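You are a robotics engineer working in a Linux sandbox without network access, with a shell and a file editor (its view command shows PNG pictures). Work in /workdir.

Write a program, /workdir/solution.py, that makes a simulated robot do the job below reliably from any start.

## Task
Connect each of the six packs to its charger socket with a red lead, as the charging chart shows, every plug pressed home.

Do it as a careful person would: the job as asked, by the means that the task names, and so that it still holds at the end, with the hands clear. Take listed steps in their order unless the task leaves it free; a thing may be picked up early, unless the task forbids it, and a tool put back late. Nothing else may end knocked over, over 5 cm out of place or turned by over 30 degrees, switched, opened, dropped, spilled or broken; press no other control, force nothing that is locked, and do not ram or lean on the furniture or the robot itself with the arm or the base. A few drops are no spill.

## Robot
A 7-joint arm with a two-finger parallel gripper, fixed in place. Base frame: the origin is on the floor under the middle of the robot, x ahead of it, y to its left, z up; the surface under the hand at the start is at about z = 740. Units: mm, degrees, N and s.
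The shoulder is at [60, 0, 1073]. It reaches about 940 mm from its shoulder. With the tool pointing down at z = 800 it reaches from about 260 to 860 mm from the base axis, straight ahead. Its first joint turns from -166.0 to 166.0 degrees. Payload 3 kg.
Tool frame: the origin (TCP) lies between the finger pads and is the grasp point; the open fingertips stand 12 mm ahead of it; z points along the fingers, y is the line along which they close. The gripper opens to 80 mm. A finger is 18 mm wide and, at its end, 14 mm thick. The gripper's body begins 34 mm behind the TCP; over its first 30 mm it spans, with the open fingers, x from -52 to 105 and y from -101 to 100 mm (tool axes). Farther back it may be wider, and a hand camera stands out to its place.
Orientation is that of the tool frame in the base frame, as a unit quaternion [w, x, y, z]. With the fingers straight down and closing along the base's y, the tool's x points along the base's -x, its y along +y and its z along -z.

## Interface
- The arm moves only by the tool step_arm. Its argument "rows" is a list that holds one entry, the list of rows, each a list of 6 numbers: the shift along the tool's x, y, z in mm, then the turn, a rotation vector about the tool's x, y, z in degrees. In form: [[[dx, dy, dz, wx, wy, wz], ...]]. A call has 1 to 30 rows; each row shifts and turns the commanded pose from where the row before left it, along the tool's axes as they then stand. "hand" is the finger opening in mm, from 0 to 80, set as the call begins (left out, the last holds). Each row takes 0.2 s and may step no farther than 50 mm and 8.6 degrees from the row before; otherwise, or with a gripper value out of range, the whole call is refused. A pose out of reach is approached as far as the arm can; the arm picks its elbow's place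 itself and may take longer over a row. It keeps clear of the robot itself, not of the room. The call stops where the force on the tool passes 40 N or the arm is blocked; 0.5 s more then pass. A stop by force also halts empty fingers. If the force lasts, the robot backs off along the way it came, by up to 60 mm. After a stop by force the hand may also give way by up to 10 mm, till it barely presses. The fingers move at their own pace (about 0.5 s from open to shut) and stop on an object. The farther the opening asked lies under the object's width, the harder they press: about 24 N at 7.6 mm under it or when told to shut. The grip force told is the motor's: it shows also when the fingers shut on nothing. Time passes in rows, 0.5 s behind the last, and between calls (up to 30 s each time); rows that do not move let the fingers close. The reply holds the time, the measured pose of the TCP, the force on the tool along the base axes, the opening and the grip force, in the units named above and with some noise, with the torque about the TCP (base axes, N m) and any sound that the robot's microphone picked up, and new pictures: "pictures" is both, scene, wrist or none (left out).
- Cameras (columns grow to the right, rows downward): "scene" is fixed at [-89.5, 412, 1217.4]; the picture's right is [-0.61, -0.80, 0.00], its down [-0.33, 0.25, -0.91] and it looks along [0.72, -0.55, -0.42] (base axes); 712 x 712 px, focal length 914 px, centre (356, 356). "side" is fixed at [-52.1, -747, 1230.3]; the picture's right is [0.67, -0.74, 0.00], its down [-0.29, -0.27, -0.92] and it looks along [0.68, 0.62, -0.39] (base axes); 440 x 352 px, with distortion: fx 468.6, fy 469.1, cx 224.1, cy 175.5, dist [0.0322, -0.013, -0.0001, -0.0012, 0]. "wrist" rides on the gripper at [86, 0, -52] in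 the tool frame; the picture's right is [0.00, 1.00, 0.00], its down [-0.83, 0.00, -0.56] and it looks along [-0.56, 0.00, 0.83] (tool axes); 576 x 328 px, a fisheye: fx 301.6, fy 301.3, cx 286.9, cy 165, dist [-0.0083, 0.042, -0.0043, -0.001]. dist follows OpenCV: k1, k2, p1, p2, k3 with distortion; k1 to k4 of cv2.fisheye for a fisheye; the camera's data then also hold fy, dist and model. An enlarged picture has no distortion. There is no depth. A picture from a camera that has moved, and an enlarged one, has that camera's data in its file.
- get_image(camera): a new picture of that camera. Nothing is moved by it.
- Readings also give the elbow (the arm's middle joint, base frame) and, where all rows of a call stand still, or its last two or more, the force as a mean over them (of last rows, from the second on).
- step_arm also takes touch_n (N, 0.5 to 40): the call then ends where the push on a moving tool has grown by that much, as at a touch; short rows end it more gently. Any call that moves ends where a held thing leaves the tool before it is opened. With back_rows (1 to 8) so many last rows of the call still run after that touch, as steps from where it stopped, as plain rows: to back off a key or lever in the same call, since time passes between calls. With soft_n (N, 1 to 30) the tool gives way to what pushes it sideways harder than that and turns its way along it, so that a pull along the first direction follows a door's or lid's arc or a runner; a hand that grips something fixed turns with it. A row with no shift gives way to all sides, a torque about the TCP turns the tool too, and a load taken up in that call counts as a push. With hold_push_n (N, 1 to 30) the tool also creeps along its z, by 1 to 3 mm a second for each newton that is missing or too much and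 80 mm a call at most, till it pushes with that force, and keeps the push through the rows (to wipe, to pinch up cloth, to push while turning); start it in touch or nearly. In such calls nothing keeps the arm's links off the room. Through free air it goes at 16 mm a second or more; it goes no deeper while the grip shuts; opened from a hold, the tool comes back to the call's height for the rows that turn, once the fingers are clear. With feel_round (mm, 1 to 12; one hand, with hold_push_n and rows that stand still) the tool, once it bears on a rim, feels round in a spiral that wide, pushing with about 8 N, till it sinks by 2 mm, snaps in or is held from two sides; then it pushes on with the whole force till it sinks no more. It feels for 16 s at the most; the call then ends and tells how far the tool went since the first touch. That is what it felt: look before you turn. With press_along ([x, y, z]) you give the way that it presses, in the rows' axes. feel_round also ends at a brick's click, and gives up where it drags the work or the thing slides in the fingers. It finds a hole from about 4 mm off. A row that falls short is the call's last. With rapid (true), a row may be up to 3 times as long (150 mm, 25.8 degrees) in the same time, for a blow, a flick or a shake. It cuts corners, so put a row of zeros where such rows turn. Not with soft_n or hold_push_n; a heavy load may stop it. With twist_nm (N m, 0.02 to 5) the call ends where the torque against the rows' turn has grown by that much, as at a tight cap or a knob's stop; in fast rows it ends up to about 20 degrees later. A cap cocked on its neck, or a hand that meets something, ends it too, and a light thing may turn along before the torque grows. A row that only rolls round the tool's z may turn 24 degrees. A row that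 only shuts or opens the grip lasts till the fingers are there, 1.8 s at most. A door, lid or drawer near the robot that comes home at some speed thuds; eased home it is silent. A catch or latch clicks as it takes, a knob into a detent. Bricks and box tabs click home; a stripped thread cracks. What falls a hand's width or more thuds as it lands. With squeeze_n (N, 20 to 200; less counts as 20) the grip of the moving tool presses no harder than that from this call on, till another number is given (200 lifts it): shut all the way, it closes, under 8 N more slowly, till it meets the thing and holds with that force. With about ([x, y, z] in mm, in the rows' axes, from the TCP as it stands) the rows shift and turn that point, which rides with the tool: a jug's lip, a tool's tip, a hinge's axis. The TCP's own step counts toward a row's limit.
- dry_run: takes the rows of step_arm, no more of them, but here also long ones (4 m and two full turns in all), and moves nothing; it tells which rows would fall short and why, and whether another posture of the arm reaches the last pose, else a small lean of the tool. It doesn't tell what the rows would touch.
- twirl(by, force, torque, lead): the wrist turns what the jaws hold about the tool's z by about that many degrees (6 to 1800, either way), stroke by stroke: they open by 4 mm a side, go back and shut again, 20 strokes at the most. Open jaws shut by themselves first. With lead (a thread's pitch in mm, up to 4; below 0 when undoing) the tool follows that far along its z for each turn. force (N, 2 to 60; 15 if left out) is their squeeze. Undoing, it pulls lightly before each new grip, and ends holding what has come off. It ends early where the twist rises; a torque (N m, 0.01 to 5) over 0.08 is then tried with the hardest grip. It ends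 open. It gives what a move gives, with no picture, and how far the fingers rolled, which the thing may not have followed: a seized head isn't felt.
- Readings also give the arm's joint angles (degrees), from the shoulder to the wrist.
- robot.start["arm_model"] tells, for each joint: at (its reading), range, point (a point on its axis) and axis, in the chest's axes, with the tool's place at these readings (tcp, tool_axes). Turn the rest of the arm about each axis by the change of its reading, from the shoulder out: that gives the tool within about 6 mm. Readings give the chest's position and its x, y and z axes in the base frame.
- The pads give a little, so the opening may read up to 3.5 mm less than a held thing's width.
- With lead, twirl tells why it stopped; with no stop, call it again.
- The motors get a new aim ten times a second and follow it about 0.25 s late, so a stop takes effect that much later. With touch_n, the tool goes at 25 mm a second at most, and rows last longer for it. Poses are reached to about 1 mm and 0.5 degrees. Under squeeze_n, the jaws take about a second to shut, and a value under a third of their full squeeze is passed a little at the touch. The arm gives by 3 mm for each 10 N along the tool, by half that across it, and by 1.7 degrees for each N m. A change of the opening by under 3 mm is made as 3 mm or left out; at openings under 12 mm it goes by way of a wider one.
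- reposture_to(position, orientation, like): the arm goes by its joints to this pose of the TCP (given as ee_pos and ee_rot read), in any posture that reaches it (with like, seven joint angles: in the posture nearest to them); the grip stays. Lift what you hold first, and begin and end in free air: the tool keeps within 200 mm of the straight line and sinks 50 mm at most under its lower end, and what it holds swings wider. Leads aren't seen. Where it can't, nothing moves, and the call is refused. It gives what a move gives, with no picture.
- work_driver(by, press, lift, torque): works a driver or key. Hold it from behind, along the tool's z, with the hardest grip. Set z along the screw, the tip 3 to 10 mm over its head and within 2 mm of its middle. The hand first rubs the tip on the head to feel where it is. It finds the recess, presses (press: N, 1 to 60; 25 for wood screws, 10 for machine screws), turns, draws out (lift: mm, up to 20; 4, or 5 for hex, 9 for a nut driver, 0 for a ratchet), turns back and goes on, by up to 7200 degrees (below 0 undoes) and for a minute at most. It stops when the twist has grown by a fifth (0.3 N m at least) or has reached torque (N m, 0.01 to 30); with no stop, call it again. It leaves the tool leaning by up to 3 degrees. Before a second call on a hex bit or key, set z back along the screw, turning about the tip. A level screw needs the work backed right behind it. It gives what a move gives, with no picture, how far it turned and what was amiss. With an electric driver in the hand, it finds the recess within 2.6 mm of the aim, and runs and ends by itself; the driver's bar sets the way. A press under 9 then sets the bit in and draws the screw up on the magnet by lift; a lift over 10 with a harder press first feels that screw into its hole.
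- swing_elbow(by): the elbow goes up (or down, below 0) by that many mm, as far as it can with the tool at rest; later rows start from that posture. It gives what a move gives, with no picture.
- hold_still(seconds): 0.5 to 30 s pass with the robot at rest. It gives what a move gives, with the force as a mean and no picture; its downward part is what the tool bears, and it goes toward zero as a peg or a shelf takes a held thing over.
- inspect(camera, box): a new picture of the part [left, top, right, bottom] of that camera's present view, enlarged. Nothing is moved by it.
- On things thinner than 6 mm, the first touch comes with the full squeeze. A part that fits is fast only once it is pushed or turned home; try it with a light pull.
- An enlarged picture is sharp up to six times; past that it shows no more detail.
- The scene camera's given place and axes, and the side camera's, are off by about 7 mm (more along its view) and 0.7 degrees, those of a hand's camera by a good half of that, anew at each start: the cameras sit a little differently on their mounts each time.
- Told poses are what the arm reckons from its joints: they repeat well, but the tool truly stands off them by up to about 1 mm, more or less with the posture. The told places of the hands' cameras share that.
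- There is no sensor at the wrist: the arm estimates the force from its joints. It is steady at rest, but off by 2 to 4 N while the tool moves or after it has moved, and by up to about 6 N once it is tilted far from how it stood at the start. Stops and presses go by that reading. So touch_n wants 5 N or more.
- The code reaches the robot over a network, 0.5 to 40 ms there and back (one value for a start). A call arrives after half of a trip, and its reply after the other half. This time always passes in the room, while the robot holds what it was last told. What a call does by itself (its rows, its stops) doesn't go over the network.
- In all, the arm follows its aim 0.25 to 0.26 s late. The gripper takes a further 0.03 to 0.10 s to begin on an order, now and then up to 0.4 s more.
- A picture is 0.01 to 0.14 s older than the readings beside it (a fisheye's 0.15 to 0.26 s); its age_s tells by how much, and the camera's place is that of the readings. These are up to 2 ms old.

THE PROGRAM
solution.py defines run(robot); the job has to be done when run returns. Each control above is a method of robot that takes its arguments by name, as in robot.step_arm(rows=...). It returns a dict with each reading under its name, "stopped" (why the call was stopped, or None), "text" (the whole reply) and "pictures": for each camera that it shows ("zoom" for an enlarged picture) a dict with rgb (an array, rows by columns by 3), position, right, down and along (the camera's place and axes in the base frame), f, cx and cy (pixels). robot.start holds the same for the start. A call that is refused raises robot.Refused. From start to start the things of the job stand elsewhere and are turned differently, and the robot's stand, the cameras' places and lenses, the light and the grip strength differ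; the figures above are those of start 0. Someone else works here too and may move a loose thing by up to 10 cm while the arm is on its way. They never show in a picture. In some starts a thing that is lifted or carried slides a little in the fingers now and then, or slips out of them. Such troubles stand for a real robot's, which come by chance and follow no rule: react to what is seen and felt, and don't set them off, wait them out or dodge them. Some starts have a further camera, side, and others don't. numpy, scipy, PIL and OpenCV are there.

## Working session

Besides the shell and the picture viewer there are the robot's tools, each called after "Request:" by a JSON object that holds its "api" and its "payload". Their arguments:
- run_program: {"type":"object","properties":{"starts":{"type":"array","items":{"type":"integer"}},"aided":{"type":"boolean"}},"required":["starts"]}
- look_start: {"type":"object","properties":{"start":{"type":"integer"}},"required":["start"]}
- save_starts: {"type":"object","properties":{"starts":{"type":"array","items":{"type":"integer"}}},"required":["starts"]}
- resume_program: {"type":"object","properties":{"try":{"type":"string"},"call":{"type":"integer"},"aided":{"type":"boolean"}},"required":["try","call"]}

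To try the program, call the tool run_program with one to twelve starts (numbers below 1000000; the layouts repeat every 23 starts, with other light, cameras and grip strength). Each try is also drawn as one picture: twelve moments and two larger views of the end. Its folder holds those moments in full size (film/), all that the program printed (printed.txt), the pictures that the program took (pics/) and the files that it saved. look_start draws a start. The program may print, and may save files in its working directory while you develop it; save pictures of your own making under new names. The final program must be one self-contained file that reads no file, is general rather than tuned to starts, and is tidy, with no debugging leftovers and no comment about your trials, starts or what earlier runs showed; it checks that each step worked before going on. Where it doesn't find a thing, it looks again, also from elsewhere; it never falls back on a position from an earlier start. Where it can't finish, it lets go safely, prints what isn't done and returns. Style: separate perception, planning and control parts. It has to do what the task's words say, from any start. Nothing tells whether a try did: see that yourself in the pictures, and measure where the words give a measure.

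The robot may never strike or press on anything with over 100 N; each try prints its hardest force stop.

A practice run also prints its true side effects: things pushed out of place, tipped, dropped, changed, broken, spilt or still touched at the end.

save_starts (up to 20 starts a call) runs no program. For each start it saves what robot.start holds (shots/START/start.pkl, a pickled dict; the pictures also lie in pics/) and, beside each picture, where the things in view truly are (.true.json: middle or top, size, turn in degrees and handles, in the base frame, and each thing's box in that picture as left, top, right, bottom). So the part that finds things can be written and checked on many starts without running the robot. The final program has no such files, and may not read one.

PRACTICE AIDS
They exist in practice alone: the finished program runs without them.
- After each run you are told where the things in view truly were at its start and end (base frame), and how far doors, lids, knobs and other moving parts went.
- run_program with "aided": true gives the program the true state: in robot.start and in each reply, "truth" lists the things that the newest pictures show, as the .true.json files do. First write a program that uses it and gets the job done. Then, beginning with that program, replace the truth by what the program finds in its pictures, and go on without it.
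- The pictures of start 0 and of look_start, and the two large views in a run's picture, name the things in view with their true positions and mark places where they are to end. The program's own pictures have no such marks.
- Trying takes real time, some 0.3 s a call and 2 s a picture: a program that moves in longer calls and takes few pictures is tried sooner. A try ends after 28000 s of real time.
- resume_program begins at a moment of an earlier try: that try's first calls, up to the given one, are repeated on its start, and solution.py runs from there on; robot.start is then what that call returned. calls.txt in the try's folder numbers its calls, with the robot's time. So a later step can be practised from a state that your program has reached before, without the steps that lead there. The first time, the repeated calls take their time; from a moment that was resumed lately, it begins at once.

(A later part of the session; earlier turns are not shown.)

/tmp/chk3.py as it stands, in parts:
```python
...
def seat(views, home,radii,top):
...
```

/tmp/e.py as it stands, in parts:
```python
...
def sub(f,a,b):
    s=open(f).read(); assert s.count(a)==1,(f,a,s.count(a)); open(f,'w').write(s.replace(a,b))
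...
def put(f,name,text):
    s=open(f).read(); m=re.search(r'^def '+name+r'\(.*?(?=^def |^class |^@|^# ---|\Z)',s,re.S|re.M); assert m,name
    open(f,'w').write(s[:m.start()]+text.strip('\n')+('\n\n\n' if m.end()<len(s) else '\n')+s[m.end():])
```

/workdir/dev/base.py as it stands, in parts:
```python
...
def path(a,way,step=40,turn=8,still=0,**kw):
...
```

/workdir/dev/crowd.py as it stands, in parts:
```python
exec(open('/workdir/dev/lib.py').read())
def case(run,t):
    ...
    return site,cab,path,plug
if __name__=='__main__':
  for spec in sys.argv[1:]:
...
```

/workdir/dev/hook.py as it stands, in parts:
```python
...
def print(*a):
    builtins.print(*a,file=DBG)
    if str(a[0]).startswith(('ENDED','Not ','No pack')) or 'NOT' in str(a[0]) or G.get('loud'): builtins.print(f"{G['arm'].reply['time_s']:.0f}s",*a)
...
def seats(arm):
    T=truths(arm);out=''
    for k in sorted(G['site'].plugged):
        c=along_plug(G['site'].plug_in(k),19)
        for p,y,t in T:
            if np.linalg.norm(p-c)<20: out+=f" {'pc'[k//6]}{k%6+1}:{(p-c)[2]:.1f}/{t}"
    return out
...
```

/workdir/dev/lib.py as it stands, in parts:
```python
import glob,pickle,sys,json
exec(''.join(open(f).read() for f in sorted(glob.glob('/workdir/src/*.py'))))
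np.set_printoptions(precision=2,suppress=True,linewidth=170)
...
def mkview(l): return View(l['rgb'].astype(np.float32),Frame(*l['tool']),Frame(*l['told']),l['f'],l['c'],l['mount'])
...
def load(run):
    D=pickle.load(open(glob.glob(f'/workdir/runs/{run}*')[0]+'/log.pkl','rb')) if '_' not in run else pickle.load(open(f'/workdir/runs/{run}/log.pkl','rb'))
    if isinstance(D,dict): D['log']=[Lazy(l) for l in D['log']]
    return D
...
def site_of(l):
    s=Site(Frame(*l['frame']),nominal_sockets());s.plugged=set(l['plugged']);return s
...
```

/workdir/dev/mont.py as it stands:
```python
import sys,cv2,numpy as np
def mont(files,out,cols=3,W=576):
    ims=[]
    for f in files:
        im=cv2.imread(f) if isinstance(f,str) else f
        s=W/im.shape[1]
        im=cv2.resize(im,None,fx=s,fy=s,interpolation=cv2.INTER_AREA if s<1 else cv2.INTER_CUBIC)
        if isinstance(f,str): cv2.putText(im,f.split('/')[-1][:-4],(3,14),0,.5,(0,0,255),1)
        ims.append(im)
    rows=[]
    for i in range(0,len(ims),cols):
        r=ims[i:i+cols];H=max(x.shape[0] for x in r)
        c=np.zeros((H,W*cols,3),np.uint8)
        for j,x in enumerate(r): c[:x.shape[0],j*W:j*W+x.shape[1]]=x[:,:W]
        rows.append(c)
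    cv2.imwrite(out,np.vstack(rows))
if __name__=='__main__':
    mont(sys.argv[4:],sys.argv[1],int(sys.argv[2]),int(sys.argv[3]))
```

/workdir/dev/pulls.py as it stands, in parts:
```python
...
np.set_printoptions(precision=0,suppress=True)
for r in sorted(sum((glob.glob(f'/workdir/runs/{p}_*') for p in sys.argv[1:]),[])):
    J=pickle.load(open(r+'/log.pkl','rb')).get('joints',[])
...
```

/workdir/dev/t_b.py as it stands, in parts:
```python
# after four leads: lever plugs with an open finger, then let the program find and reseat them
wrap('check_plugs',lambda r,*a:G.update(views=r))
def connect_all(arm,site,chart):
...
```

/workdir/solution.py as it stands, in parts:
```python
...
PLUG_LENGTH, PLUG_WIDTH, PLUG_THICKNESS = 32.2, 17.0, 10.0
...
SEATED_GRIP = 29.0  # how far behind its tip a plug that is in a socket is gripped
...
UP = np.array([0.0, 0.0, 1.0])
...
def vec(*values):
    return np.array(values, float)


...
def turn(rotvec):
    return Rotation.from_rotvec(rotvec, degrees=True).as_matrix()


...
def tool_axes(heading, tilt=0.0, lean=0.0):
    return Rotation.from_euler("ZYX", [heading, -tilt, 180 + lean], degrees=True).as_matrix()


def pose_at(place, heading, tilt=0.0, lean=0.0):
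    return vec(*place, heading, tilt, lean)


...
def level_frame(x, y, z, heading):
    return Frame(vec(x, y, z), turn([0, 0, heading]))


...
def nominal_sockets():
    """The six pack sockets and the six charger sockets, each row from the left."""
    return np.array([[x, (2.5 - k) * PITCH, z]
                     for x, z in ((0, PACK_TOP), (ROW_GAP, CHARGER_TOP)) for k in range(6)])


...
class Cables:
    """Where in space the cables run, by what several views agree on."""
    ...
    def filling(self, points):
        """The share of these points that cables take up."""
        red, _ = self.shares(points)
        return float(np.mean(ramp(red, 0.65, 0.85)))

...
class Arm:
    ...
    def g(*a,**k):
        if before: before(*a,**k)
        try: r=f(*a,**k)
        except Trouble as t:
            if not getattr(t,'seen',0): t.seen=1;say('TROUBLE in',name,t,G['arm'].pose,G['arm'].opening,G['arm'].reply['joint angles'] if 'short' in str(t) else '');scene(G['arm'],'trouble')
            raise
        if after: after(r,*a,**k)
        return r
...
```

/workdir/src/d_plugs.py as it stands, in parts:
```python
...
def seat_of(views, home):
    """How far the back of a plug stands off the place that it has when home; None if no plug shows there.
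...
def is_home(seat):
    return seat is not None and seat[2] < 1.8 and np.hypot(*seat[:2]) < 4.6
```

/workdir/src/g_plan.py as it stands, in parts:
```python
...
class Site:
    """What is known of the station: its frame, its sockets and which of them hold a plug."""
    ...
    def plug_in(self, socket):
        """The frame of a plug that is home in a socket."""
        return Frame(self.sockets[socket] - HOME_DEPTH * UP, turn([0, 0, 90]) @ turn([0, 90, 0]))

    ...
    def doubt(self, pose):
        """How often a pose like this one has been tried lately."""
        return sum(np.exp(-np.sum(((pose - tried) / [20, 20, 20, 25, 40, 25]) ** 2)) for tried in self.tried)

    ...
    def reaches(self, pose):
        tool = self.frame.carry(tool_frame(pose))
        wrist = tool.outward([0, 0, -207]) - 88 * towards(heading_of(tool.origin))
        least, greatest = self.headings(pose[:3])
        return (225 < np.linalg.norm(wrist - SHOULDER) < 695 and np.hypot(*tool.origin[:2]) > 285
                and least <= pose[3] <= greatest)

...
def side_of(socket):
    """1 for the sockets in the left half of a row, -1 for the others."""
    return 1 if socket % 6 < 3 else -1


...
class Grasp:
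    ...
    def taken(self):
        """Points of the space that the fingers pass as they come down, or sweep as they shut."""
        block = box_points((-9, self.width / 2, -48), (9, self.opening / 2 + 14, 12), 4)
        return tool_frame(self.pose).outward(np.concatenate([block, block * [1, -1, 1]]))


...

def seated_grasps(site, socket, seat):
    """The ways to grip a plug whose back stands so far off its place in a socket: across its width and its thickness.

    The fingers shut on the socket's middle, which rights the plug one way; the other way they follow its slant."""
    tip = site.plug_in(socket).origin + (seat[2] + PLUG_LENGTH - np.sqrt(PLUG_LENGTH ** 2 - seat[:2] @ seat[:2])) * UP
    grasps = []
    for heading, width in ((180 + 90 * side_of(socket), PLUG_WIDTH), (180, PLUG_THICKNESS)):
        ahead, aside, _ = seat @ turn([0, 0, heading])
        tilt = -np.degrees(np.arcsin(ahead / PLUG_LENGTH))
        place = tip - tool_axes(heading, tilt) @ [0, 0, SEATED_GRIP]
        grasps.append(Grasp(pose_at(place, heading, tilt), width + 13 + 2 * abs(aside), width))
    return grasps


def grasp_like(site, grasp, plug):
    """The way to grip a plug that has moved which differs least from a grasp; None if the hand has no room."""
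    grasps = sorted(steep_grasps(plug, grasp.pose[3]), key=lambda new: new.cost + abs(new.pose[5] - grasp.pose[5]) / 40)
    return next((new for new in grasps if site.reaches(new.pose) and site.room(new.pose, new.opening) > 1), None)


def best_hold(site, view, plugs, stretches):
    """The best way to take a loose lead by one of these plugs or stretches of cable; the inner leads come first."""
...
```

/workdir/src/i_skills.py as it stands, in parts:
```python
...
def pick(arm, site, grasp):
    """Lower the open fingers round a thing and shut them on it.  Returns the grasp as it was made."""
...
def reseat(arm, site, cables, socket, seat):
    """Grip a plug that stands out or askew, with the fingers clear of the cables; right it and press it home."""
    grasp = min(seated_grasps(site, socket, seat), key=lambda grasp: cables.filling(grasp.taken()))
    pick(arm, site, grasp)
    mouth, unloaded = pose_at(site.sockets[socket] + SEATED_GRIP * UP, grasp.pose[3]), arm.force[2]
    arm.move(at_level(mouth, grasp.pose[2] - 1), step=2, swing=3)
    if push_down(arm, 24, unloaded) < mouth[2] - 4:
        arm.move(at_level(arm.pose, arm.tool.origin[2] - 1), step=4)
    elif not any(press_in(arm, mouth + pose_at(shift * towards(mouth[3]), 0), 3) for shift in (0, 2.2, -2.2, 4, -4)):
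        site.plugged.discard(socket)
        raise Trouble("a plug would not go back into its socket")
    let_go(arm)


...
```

Request:
{"api": "run_program", "payload": {"starts": [162,168,181,164], "aided": true}}

```text
start 162: the program ran to its end; ended at 1152 s after 891 calls; force stops 0; side effects: none; picture: runs/060_start162/film.png
truly, at the start (base frame, mm): charging lead middle [560.0, 74.0, 748.0]; yellow plug middle [661.0, 59.0, 745.0], turned -98.0 degrees; yellow plug middle [457.0, 88.0, 745.0], turned -98.0 degrees; charging lead middle [622.0, 97.0, 743.0]; yellow plug middle [725.0, 107.0, 745.0], turned -85.0 degrees; yellow plug middle [520.0, 88.0, 745.0], turned -85.0 degrees; charging lead middle [629.0, 33.0, 757.0]; yellow plug middle [736.0, 63.0, 745.0], turned -83.0 degrees; yellow plug middle [531.0, 39.0, 745.0], turned -83.0 degrees; charging lead middle [551.0, -383.0, 751.0]; yellow plug middle [653.0, -364.0, 745.0], turned -99.0 degrees; yellow plug middle [438.0, -370.0, 747.0], turned -85.0 degrees; charging lead middle [616.0, -383.0, 743.0]; yellow plug middle [718.0, -392.0, 745.0], turned -95.0 degrees; yellow plug middle [513.0, -370.0, 745.0], turned -98.0 degrees; charging lead middle [574.0, -443.0, 743.0]
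truly, at the end (base frame, mm): charging lead middle [587.0, -159.0, 814.0]; yellow plug middle [616.0, -218.0, 802.0], turned -179.0 degrees; yellow plug middle [519.0, -118.0, 784.0], turned 0.0 degrees; charging lead middle [582.0, -63.0, 823.0]; yellow plug middle [616.0, -119.0, 802.0], turned -179.0 degrees; yellow plug middle [519.0, -18.0, 784.0], turned 0.0 degrees; charging lead middle [629.0, 33.0, 757.0]; yellow plug middle [736.0, 63.0, 745.0], turned -83.0 degrees; yellow plug middle [531.0, 38.0, 745.0], turned -83.0 degrees; charging lead middle [567.0, -123.0, 816.0]; yellow plug middle [519.0, -168.0, 784.0], turned 0.0 degrees; yellow plug middle [616.0, -69.0, 802.0], turned 180.0 degrees; charging lead middle [582.0, -228.0, 816.0]; yellow plug middle [517.0, -268.0, 785.0], turned 0.0 degrees; yellow plug middle [617.0, -169.0, 804.0], turned 180.0 degrees; charging lead middle [574.0, -443.0, 743.0]
END 8 {}  p1:0.4/0 p3:0.4/0 p4:0.4/0 p6:1.4/8 c2:0.4/5 c3:0.4/2 c4:2.4/3 c5:0.4/2

start 168: the program ran to its end; ended at 1144 s after 882 calls; force stops 2, the hardest at 40 N; side effects: none; picture: runs/060_start168/film.png
truly, at the start (base frame, mm): charging lead middle [692.0, 190.0, 744.0]; yellow plug middle [792.0, 170.0, 745.0], turned -100.0 degrees; yellow plug middle [589.0, 205.0, 745.0], turned -100.0 degrees; charging lead middle [613.0, 277.0, 743.0]; yellow plug middle [716.0, 268.0, 745.0], turned -95.0 degrees; yellow plug middle [511.0, 287.0, 745.0], turned -95.0 degrees; charging lead middle [692.0, 332.0, 743.0]; yellow plug middle [794.0, 320.0, 745.0], turned -97.0 degrees; yellow plug middle [590.0, 345.0, 745.0], turned -97.0 degrees; charging lead middle [671.0, -181.0, 743.0]; yellow plug middle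 [774.0, -168.0, 745.0], turned -82.0 degrees; yellow plug middle [569.0, -195.0, 745.0], turned -82.0 degrees; charging lead middle [749.0, -282.0, 743.0]; yellow plug middle [849.0, -260.0, 745.0], turned -78.0 degrees; yellow plug middle [648.0, -304.0, 745.0], turned -78.0 degrees; charging lead middle [619.0, -290.0, 743.0]
truly, at the end (base frame, mm): charging lead middle [636.0, -9.0, 816.0]; yellow plug middle [569.0, 32.0, 785.0], turned 180.0 degrees; yellow plug middle [667.0, -68.0, 802.0], turned 1.0 degrees; charging lead middle [628.0, 95.0, 834.0]; yellow plug middle [664.0, 32.0, 803.0], turned -179.0 degrees; yellow plug middle [569.0, 134.0, 785.0], turned 0.0 degrees; charging lead middle [692.0, 332.0, 743.0]; yellow plug middle [794.0, 320.0, 745.0], turned -97.0 degrees; yellow plug middle [590.0, 345.0, 745.0], turned -97.0 degrees; charging lead middle [633.0, 25.0, 824.0]; yellow plug middle [569.0, -18.0, 784.0], turned 0.0 degrees; yellow plug middle [665.0, 82.0, 803.0], turned 178.0 degrees; charging lead middle [749.0, -282.0, 743.0]; yellow plug middle [849.0, -260.0, 745.0], turned -78.0 degrees; yellow plug middle [648.0, -304.0, 745.0], turned -77.0 degrees; charging lead middle [635.0, -79.0, 819.0]
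END 8 {}  p1:1.5/8 p3:1.5/2 p4:0.5/0 c2:1.5/5 c3:1.5/8 c5:0.5/1

start 181: the program ran to its end; ended at 1274 s after 1006 calls; force stops 0; side effects: none; picture: runs/060_start181/film.png
truly, at the start (base frame, mm): charging lead middle [703.0, 227.0, 743.0]; yellow plug middle [802.0, 255.0, 745.0], turned -74.0 degrees; yellow plug middle [604.0, 198.0, 745.0], turned -74.0 degrees; charging lead middle [569.0, 234.0, 743.0]; yellow plug middle [665.0, 270.0, 745.0], turned -69.0 degrees; yellow plug middle [472.0, 198.0, 745.0], turned -70.0 degrees; charging lead middle [626.0, 336.0, 743.0]; yellow plug middle [725.0, 365.0, 745.0], turned -73.0 degrees; yellow plug middle [527.0, 306.0, 745.0], turned -73.0 degrees; charging lead middle [637.0, -166.0, 743.0]; yellow plug middle [730.0, -129.0, 745.0], turned -76.0 degrees; yellow plug middle [530.0, -179.0, 745.0], turned -76.0 degrees; charging lead middle [608.0, -223.0, 743.0]; yellow plug middle [710.0, -215.0, 745.0], turned -85.0 degrees; yellow plug middle [505.0, -231.0, 745.0], turned -85.0 degrees; charging lead middle [625.0, -307.0, 743.0]
truly, at the end (base frame, mm): charging lead middle [703.0, 227.0, 743.0]; yellow plug middle [802.0, 255.0, 745.0], turned -74.0 degrees; yellow plug middle [604.0, 198.0, 745.0], turned -74.0 degrees; charging lead middle [586.0, -10.0, 814.0]; yellow plug middle [616.0, -68.0, 802.0], turned -179.0 degrees; yellow plug middle [519.0, 32.0, 784.0], turned 0.0 degrees; charging lead middle [584.0, 89.0, 814.0]; yellow plug middle [617.0, 33.0, 802.0], turned -179.0 degrees; yellow plug middle [519.0, 132.0, 784.0], turned -1.0 degrees; charging lead middle [580.0, 30.0, 822.0]; yellow plug middle [617.0, 82.0, 802.0], turned -1.0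 degrees; yellow plug middle [519.0, -18.0, 784.0], turned 180.0 degrees; charging lead middle [584.0, -79.0, 815.0]; yellow plug middle [519.0, -118.0, 784.0], turned 0.0 degrees; yellow plug middle [617.0, -18.0, 802.0], turned 180.0 degrees; charging lead middle [625.0, -307.0, 743.0]
END 8 {}  p1:0.6/1 p3:0.6/0 p4:0.6/1 p6:0.6/0 c2:0.6/0 c3:0.6/3 c4:0.6/1 c5:0.6/2

start 164: the program ran to its end; ended at 1297 s after 991 calls; force stops 0; side effects: none; picture: runs/060_start164/film.png
truly, at the start (base frame, mm): charging lead middle [692.0, 113.0, 743.0]; yellow plug middle [762.0, 37.0, 745.0], turned -123.0 degrees; yellow plug middle [581.0, 140.0, 745.0], turned -120.0 degrees; charging lead middle [669.0, 202.0, 743.0]; yellow plug middle [772.0, 202.0, 745.0], turned -90.0 degrees; yellow plug middle [566.0, 202.0, 745.0], turned -90.0 degrees; charging lead middle [713.0, 289.0, 743.0]; yellow plug middle [815.0, 300.0, 745.0], turned -84.0 degrees; yellow plug middle [610.0, 278.0, 745.0], turned -84.0 degrees; charging lead middle [598.0, -237.0, 746.0]; yellow plug middle [695.0, -254.0, 745.0], turned -105.0 degrees; yellow plug middle [496.0, -201.0, 745.0], turned -105.0 degrees; charging lead middle [658.0, -258.0, 743.0]; yellow plug middle [761.0, -268.0, 745.0], turned -96.0 degrees; yellow plug middle [556.0, -248.0, 745.0], turned -96.0 degrees; charging lead middle [688.0, -320.0, 743.0]
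truly, at the end (base frame, mm): charging lead middle [692.0, 113.0, 743.0]; yellow plug middle [762.0, 37.0, 745.0], turned -123.0 degrees; yellow plug middle [581.0, 140.0, 745.0], turned -120.0 degrees; charging lead middle [635.0, -59.0, 813.0]; yellow plug middle [665.0, -118.0, 804.0], turned -180.0 degrees; yellow plug middle [569.0, -18.0, 784.0], turned 0.0 degrees; charging lead middle [629.0, 37.0, 806.0]; yellow plug middle [665.0, -18.0, 803.0], turned -180.0 degrees; yellow plug middle [569.0, 82.0, 784.0], turned 0.0 degrees; charging lead middle [636.0, -22.0, 813.0]; yellow plug middle [666.0, 31.0, 802.0], turned -1.0 degrees; yellow plug middle [569.0, -68.0, 784.0], turned 180.0 degrees; charging lead middle [631.0, -128.0, 816.0]; yellow plug middle [567.0, -168.0, 785.0], turned 0.0 degrees; yellow plug middle [666.0, -69.0, 802.0], turned 179.0 degrees; charging lead middle [688.0, -320.0, 743.0]
1288s Not yet: the fingers came down on something.
END 8 {5: array([ 0.5,  5.5, -0.5])}  p1:-0.2/0 p3:-0.2/0 p4:-0.2/0 p6:0.8/6 c2:-0.1/2 c3:0.9/4 c4:-0.1/1 c5:1.9/5
```

```bash
cd /workdir; for s in 162 168 181 164; do echo "== $s"; grep -E "TILTED|CHECK|RESEAT|TROUBLE|HEARD|STOP" runs/060_start$s/dbg.txt | awk '$1+0>800' | python3 -c "
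import sys,re
base=None
for l in sys.stdin:
    S=re.findall(r'([pc]\d):([-\d.]+)/(\d+)',l)
    if S and base is None: base=sorted(float(z) for _,z,_ in S)[len(S)//2]
    l=re.sub(r' [pc]\d:[-\d.]+/\d+','',l.strip());l=re.sub(r'\s+',' ',l).replace('array','').replace('[ ','[').replace(' ]',']')
    print(l[:90],*[f'{n}:{float(z)-base:.0f}/{t}' for n,z,t in S if float(z)-base>0.5 or int(t)>5],end=' | ' if 'TILTED' not in l else ' >> ')
print()" | sed 's/| \([0-9]*s TILTED\)/\n\1/g'; done
```

```text
== 162
829s CHECK {} 8  
840s TILTED 0 [15.9 -0. 0.] [-5. 1.4 4.4] ['snap', 'snap', 'snap', 'snap', 'snap', 'snap', p1:2/2 >> 862s CHECK {0: ([1., 0., 2.])} 8  p1:2/2 | 881s RESEAT 0 [1. 0. 2.] []  | 900s CHECK {} 8  
912s TILTED 2 [15.3 -0. 0.] [-8.1 0.7 6.4] []  p3:2/1 >> 933s CHECK {2: ([-1. , -0.5, 2.])} 8  p3:2/1 | 952s RESEAT 2 [-1. -0.5 2.] []  | 971s CHECK {} 8  
983s TILTED 7 [-0. -14.3 0.] [1.6 6.2 5.3] []  >> 1003s CHECK {} 8  
1018s TILTED 5 [-14.7 0. 0.] [9.3 0.8 8.8] []  p6:1/9 >> 1040s CHECK {} 8  p6:1/9 
1055s TILTED 9 [14.8 -0. -0.] [-6.1 0.7 2.9] []  p6:1/8 c4:2/3 >> 1076s CHECK {} 8  p6:1/8 c4:2/3 
1089s TILTED 3 [0. 16. -0.] [2.4 -4.8 1.9] []  p4:1/12 p6:1/8 c4:2/3 >> 1108s CHECK {3: ([-0.5, 6. , 1.])} 8  p4:1/12 p6:1/8 c4:2/3 | 1127s RESEAT 3 [-0.5 6. 1.] []  p6:1/8 c4:2/3 | 1146s CHECK {} 8  p6:1/8 c4:2/3 | 
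== 168
859s CHECK {} 8  
870s TILTED 2 [14.1 -0. 0.] [-8.2 0.2 6.9] ['snap', 'snap', 'snap', 'snap', 'snap', 'snap' p3:1/5 >> 892s CHECK {} 8  p3:1/5 
903s TILTED 7 [14.3 -0. 0.] [-9.3 -1.9 6.7] []  p3:1/5 c2:1/5 >> 925s CHECK {} 8  p3:1/5 c2:1/5 
938s TILTED 3 [-0. -14.7 0.] [-1.4 5.3 1.] []  p3:1/5 p4:1/8 c2:1/4 >> 958s CHECK {3: ([1.5, -3.5, 2.])} 8  p3:1/5 p4:1/8 c2:1/4 | 977s RESEAT 3 [1.5 -3.5 2.] []  p3:1/4 c2:1/4 | 996s CHECK {} 8  p3:1/4 c2:1/4 
1009s TILTED 8 [-14.7 0. -0.] [6.1 -1.1 3.5] []  p3:1/2 c2:1/5 c3:1/8 >> 1030s CHECK {} 8  p3:1/2 c2:1/5 c3:1/8 
1046s TILTED 5 [15. -0. -0.] [-5.3 -1.5 3.7] []  p3:1/2 c2:1/5 c3:1/8 >> 1067s CHECK {} 8  p3:1/2 c2:1/5 c3:1/8 
1080s TILTED 0 [0. 14.9 -0.] [-0. -8.7 0.6] []  p1:1/8 p3:1/2 c2:1/5 c3:1/8 >> 1100s CHECK {5: ([0. , 0.5, 2.5])} 8  p1:1/8 p3:1/2 c2:1/5 c3:1/8 | 1119s RESEAT 5 [0. 0.5 2.5] []  p1:1/8 p3:1/2 c2:1/5 c3:1/8 | 1138s CHECK {} 8  p1:1/8 p3:1/2 c2:1/5 c3:1/8 | 
== 181
829s CHECK {} 8  
841s TILTED 0 [15.9 -0. 0.] [-6.3 -0.2 4.5] ['snap', 'snap', 'snap', 'snap', 'snap', 'snap p1:2/1 >> 862s CHECK {0: ([-1. , -0.5, 2.5])} 8  p1:2/1 | 882s RESEAT 0 [-1. -0.5 2.5] []  | 901s CHECK {} 8  
912s TILTED 2 [15.3 -0. 0.] [-7.9 -0.7 5.7] []  p3:2/1 >> 934s CHECK {2: ([-0.5, -0.5, 2.])} 8  p3:2/1 | 952s RESEAT 2 [-0.5 -0.5 2.] []  | 971s CHECK {} 8  
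984s TILTED 7 [-0. -14.3 0.] [-0.1 5.3 5.3] []  c2:1/10 >> 1003s CHECK {7: ([0.5, -5.5, 1.])} 8  c2:1/10 | 1022s RESEAT 7 [0.5 -5.5 1.] []  | 1043s CHECK {} 8  
1058s TILTED 5 [-14.7 0. 0.] [9.2 -0.2 8.5] []  p6:1/10 >> 1079s CHECK {5: ([-5.5, 0. , 1.5])} 8  p6:1/10 | 1099s RESEAT 5 [-5.5 0. 1.5] []  | 1118s CHECK {} 8  
1134s TILTED 9 [14.8 -0. -0.] [-8. -2. 1.8] []  c4:2/3 >> 1156s CHECK {9: ([2. , -0.5, 2.])} 8  c4:2/3 | 1177s RESEAT 9 [2. -0.5 2.] []  | 1198s CHECK {} 8  
1211s TILTED 3 [0. 16. -0.] [1.1 -9. 0.9] []  p4:1/12 >> 1230s CHECK {3: ([0.5, 6.5, 1.])} 8  p4:1/12 | 1249s RESEAT 3 [0.5 6.5 1.] []  | 1268s CHECK {} 8  | 
== 164
953s CHECK {} 8  
969s TILTED 3 [15.4 -0. -0.] [-9.4 -0.3 7.9] ['snap', 'snap', 'snap', 'snap', 'snap', 'sna p4:2/1 >> 991s CHECK {3: ([-1., 0., 2.])} 8  p4:2/1 | 1010s RESEAT 3 [-1. 0. 2.] []  | 1029s CHECK {} 8  
1040s TILTED 2 [-15.1 0. -0.] [8.2 -2.1 7.6] []  p3:1/10 >> 1061s CHECK {2: ([-5.5, -0.5, 1.5])} 8  p3:1/10 | 1082s RESEAT 2 [-5.5 -0.5 1.5] []  | 1101s CHECK {} 8  
1114s TILTED 8 [0. 14.3 -0.] [1.6 -8.1 1.6] []  c3:1/1 >> 1133s CHECK {} 8  c3:1/1 
1147s TILTED 0 [-16.1 0. -0.] [8.9 -1.6 9.5] []  p1:2/13 c3:1/4 >> 1168s CHECK {0: ([-7., 0., 1.])} 8  p1:2/13 c3:1/4 | 1188s RESEAT 0 [-7. 0. 1.] []  c3:1/4 | 1207s CHECK {} 8  c3:1/4 
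1223s TILTED 10 [-14.7 0. 0.] [7.1 -1. 2.9] []  c3:1/4 c5:2/8 >> 1244s CHECK {} 8  c3:1/4 c5:2/8 
1257s TILTED 5 [0. 14.6 -0.] [0.3 -5.7 3.3] []  p6:1/10 c3:1/4 c5:2/7 >> 1276s CHECK {5: ([0.5, 5.5, -0.5])} 8  p6:1/10 c3:1/4 c5:2/7 | 1288s TROUBLE in pick the fingers came down on something [-0. -120.1 53.3 90. -9.9 -0.] 31 | 
```

```bash
cd /workdir; cat > dev/seats.py <<'EOF'
exec(open('/workdir/dev/lib.py').read())
import re,os
from multiprocessing import Pool
def one(run):
    D=load(run);L=[l for l in D['log'] if l['tag']=='check_plugs'];out=[]
    checks=[(int(t),s) for t,s in re.findall(r'(\d+)s CHECK (.*)',open(f'/workdir/runs/{run}/dbg.txt').read())]
    base=None
    for t,s in checks:
        vs=[l for l in L if t-21<l['t']<t+1][-6:]
        if len(vs)<6: continue
        site=site_of(vs[0]);site.sockets=D['sockets'];V=[mkview(l) for l in vs]
        T={('pc'.index(n[0])*6+int(n[1])-1):(float(z),int(a)) for n,z,a in re.findall(r'([pc]\d):([-\d.]+)/(\d+)',s)}
        if base is None: base=[np.median([z for k,(z,a) in T.items() if k//6==r]) for r in (0,1)]
        S={k:seat_of(V,site.plug_in(k)) for k in site.plugged}
        for k in S: out.append((run,t,k,S[k],(T[k][0]-base[k//6],T[k][1]) if k in T else None))
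    return out
if __name__=='__main__':
    runs=[os.path.basename(r) for p in sys.argv[1:] for r in sorted(glob.glob(f'/workdir/runs/{p}_*')) if not r.endswith('126')]
    pickle.dump(sum(Pool(2).map(one,runs),[]),open('/tmp/seats.pkl','wb'))
EOF
time python3 dev/seats.py 058 059 060; python3 - <<'EOF'
import pickle,numpy as np,collections
R=pickle.load(open('/tmp/seats.pkl','rb'));print(len(R),sum(r[3] is None for r in R))
med={}
for run,t,k,s,T in R:
    if s is not None: med.setdefault((run,t),[]).append(s[2])
for rel in (0,1):
  print('relative' if rel else 'absolute')
  tab=collections.defaultdict(collections.Counter)
  for run,t,k,s,T in R:
    if s is None or T is None: continue
    tab[(int(round(T[0])),T[1]>=7)][round((s[2]-rel*np.median(med[run,t]))*2)/2]+=1
  for key in sorted(tab): print(key,sorted((float(a),b) for a,b in tab[key].items()))
tab=collections.defaultdict(list)
for run,t,k,s,T in R:
    if s is not None and T is not None: tab[T[1]].append(np.hypot(*s[:2]))
for k in sorted(tab): print(k,len(tab[k]),np.percentile(tab[k],[0,50,95,100]).round(1),end=' | ')
print(collections.Counter(float(np.median(v)) for v in med.values()))
EOF
```

```text
624 1
absolute
(0, False) [(-1.5, 1), (-1.0, 11), (-0.5, 128), (0.0, 245), (0.5, 109), (1.0, 11), (1.5, 1)]
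(0, True) [(-0.5, 1)]
(1, False) [(0.0, 1), (0.5, 4), (1.0, 14), (1.5, 1)]
(1, True) [(-0.5, 2), (0.5, 7), (1.0, 5), (1.5, 2), (2.0, 1)]
(2, False) [(1.0, 1), (1.5, 2), (2.0, 5), (2.5, 1)]
(2, True) [(1.0, 3)]
(4, True) [(3.5, 1)]
relative
(0, False) [(-1.0, 13), (-0.5, 64), (0.0, 361), (0.5, 58), (1.0, 9), (1.5, 1)]
(0, True) [(-0.5, 1)]
(1, False) [(0.0, 2), (0.5, 3), (1.0, 13), (1.5, 1), (2.0, 1)]
(1, True) [(-0.5, 1), (0.0, 7), (0.5, 1), (1.0, 6), (2.0, 2)]
(2, False) [(1.0, 2), (1.5, 2), (2.0, 5)]
(2, True) [(1.0, 3)]
(4, True) [(3.5, 1)]
0 157 [0.  0.  0.7 1. ] | 1 249 [0.  0.5 1.  1.1] | 2 70 [0.5 1.  1.4 1.6] | 3 20 [1.1 1.5 2.3 2.7] | 4 13 [1.5 2.1 2.5 2.5] | 5 26 [2.1 2.5 3.  3. ] | 7 1 [3.5 3.5 3.5 3.5] | 8 12 [3.5 4.  4.1 4.1] | 9 1 [4.5 4.5 4.5 4.5] | 10 4 [5.5 5.5 5.5 5.5] | 12 2 [6.  6.3 6.5 6.5] | 13 1 [7. 7. 7. 7.] | 15 1 [8.5 8.5 8.5 8.5] | Counter({0.0: 29, 0.25: 12, -0.25: 9, -0.5: 8, 0.5: 8})
real	1m21.109s
user	1m56.693s
sys	0m13.072s
```

```bash
cd /workdir; cat > /tmp/ed.py <<'EOF'
exec(open('/workdir/dev/e.py').read())
S='/workdir/src/'
put(S+'g_plan.py','seated_grasps','''def seated_grasps(site, socket, seat):
    """The ways to grip a plug whose back stands so far off its place in a socket: across its width or its thickness.

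    The fingers shut on the socket's middle, which rights the plug one way; the other way they follow its slant.
    A slant that brings the camera down towards the other plugs is dear."""
    tip = site.plug_in(socket).origin + (seat[2] + PLUG_LENGTH - np.sqrt(PLUG_LENGTH ** 2 - seat[:2] @ seat[:2])) * UP
    inward = 90 * side_of(socket)
    grasps = []
    for heading, width in ((180 + inward, PLUG_WIDTH), (180 - inward, PLUG_WIDTH), (180, PLUG_THICKNESS)):
        ahead, aside, _ = seat @ turn([0, 0, heading])
        tilt = -np.degrees(np.arcsin(ahead / PLUG_LENGTH))
        pose = pose_at(tip - tool_axes(heading, tilt) @ [0, 0, SEATED_GRIP], heading, tilt)
        grasps.append(Grasp(pose, width + 13 + 2 * abs(aside), width, max(-tilt - 3, 0) / 3))
    return grasps


def pressing_grasp(site, cables, socket, seat):
    """The best way to grip a plug that is to be pressed home again, with the fingers clear of the cables."""
    return min(seated_grasps(site, socket, seat), key=lambda grasp: (
        not site.reaches(grasp.pose), grasp.cost + 100 * cables.filling(grasp.taken()) + 2.5 * site.doubt(grasp.pose)))
''')
sub(S+'i_skills.py','''    """Grip a plug that stands out or askew, with the fingers clear of the cables; right it and press it home."""
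    grasp = min(seated_grasps(site, socket, seat), key=lambda grasp: cables.filling(grasp.taken()))
    pick(arm, site, grasp)
''','''    """Grip a plug that stands out or askew, right it and press it home."""
    grasp = pick(arm, site, pressing_grasp(site, cables, socket, seat))
''')
sub(S+'d_plugs.py','seat[2] < 1.8 and np.hypot(*seat[:2]) < 4.6','seat[2] < 1.25 and np.hypot(*seat[:2]) < 3.4')
EOF
python3 /tmp/ed.py; awk 'length>120{print FILENAME": "FNR": "length}' src/*.py
python3 - <<'EOF'
exec(open('/workdir/dev/lib.py').read())
for run,t0,t1,k in (('059_start158',1266,1287,1),('060_start164',1257,1277,5),('060_start164',1147,1169,0),('060_start181',1134,1157,9)):
    D=load(run);L=[l for l in D['log'] if l['tag']=='check_plugs' and t0<l['t']<t1];vs=[mkview(l) for l in L];site=site_of(L[0]);site.sockets=D['sockets']
    s=seat_of(vs,site.plug_in(k));c=Cables(vs);print(s,is_home(s),[(g.pose[3],round(g.cost,1),round(100*c.filling(g.taken()),1),bool(site.reaches(g.pose))) for g in seated_grasps(site,k,s)],pressing_grasp(site,c,k,s).pose)
EOF
dev/build.sh; tail -5 solution.py; grep -n -i -E "debug|dbg|open\(|pickle|truth" solution.py; cp -r src /tmp/src_061
```

```text
[8.  3.  3.5] False [(np.float64(270.0), 0.0, 1.4, True), (np.float64(90.0), np.float64(0.8), 1.4, True), (np.float64(180.0), 0.0, 1.0, True)] [  7.2   75.    57.44 180.    14.39   0.  ]
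[ 0.5  5.5 -0.5] False [(np.float64(90.0), np.float64(2.3), 0.8, True), (np.float64(270.0), 0.0, 0.8, True), (np.float64(180.0), 0.0, 0.9, True)] [   0.   -120.05   53.25  270.      9.83    0.  ]
[-7.  0.  1.] False [(np.float64(270.0), 0.0, 1.7, True), (np.float64(90.0), 0.0, 1.7, True), (np.float64(180.0), np.float64(3.2), 0.2, True)] [  0.   125.    55.47 270.    -0.     0.  ]
[ 2.  -0.5  2. ] False [(np.float64(90.0), 0.0, 1.5, True), (np.float64(270.0), 0.0, 1.5, True), (np.float64(180.0), 0.0, 3.6, True)] [ 97.3  -25.44  73.8  270.    -0.89   0.  ]
        print(f"No pack is connected: {trouble}.")
        return
    connect_all(arm, site, chart)
    rest(arm)
    report(site, chart)
```

```bash
cd /workdir; cat > /tmp/ed.py <<'EOF'
exec(open('/workdir/dev/e.py').read())
S='/workdir/src/'
sub(S+'g_plan.py','''        grasps.append(Grasp(pose, width + 13 + 2 * abs(aside), width, max(-tilt - 3, 0) / 3))
''','''        cost = max(-tilt - 3, 0) / 3 if width == PLUG_WIDTH else 0
        grasps.append(Grasp(pose, width + 13 + 2 * abs(aside), width, cost))
''')
sub(S+'g_plan.py','A slant that brings the camera down towards the other plugs is dear.','A slant that brings the camera down on the row of plugs is dear.')
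EOF
python3 /tmp/ed.py; dev/build.sh; rm -rf /tmp/src_061; cp -r src /tmp/src_061; python3 -c "
import solution as s, numpy as np
site=s.Site(s.level_frame(520,0,740,0),s.nominal_sockets());print([(g.pose.round(1).tolist(),g.cost) for g in s.seated_grasps(site,0,s.vec(-7,3,1))])"; md5sum solution.py
```

```text
[([0.0, 127.7, 55.5, 270.0, 5.3, 0.0], 0.0), ([-0.0, 127.7, 55.5, 90.0, -5.3, 0.0], np.float64(0.7819563656554079)), ([-6.3, 125.0, 54.9, 180.0, -12.6, 0.0], 0)]
dd6f82b75abf4eb34a8ec2e17659fe91  solution.py
```

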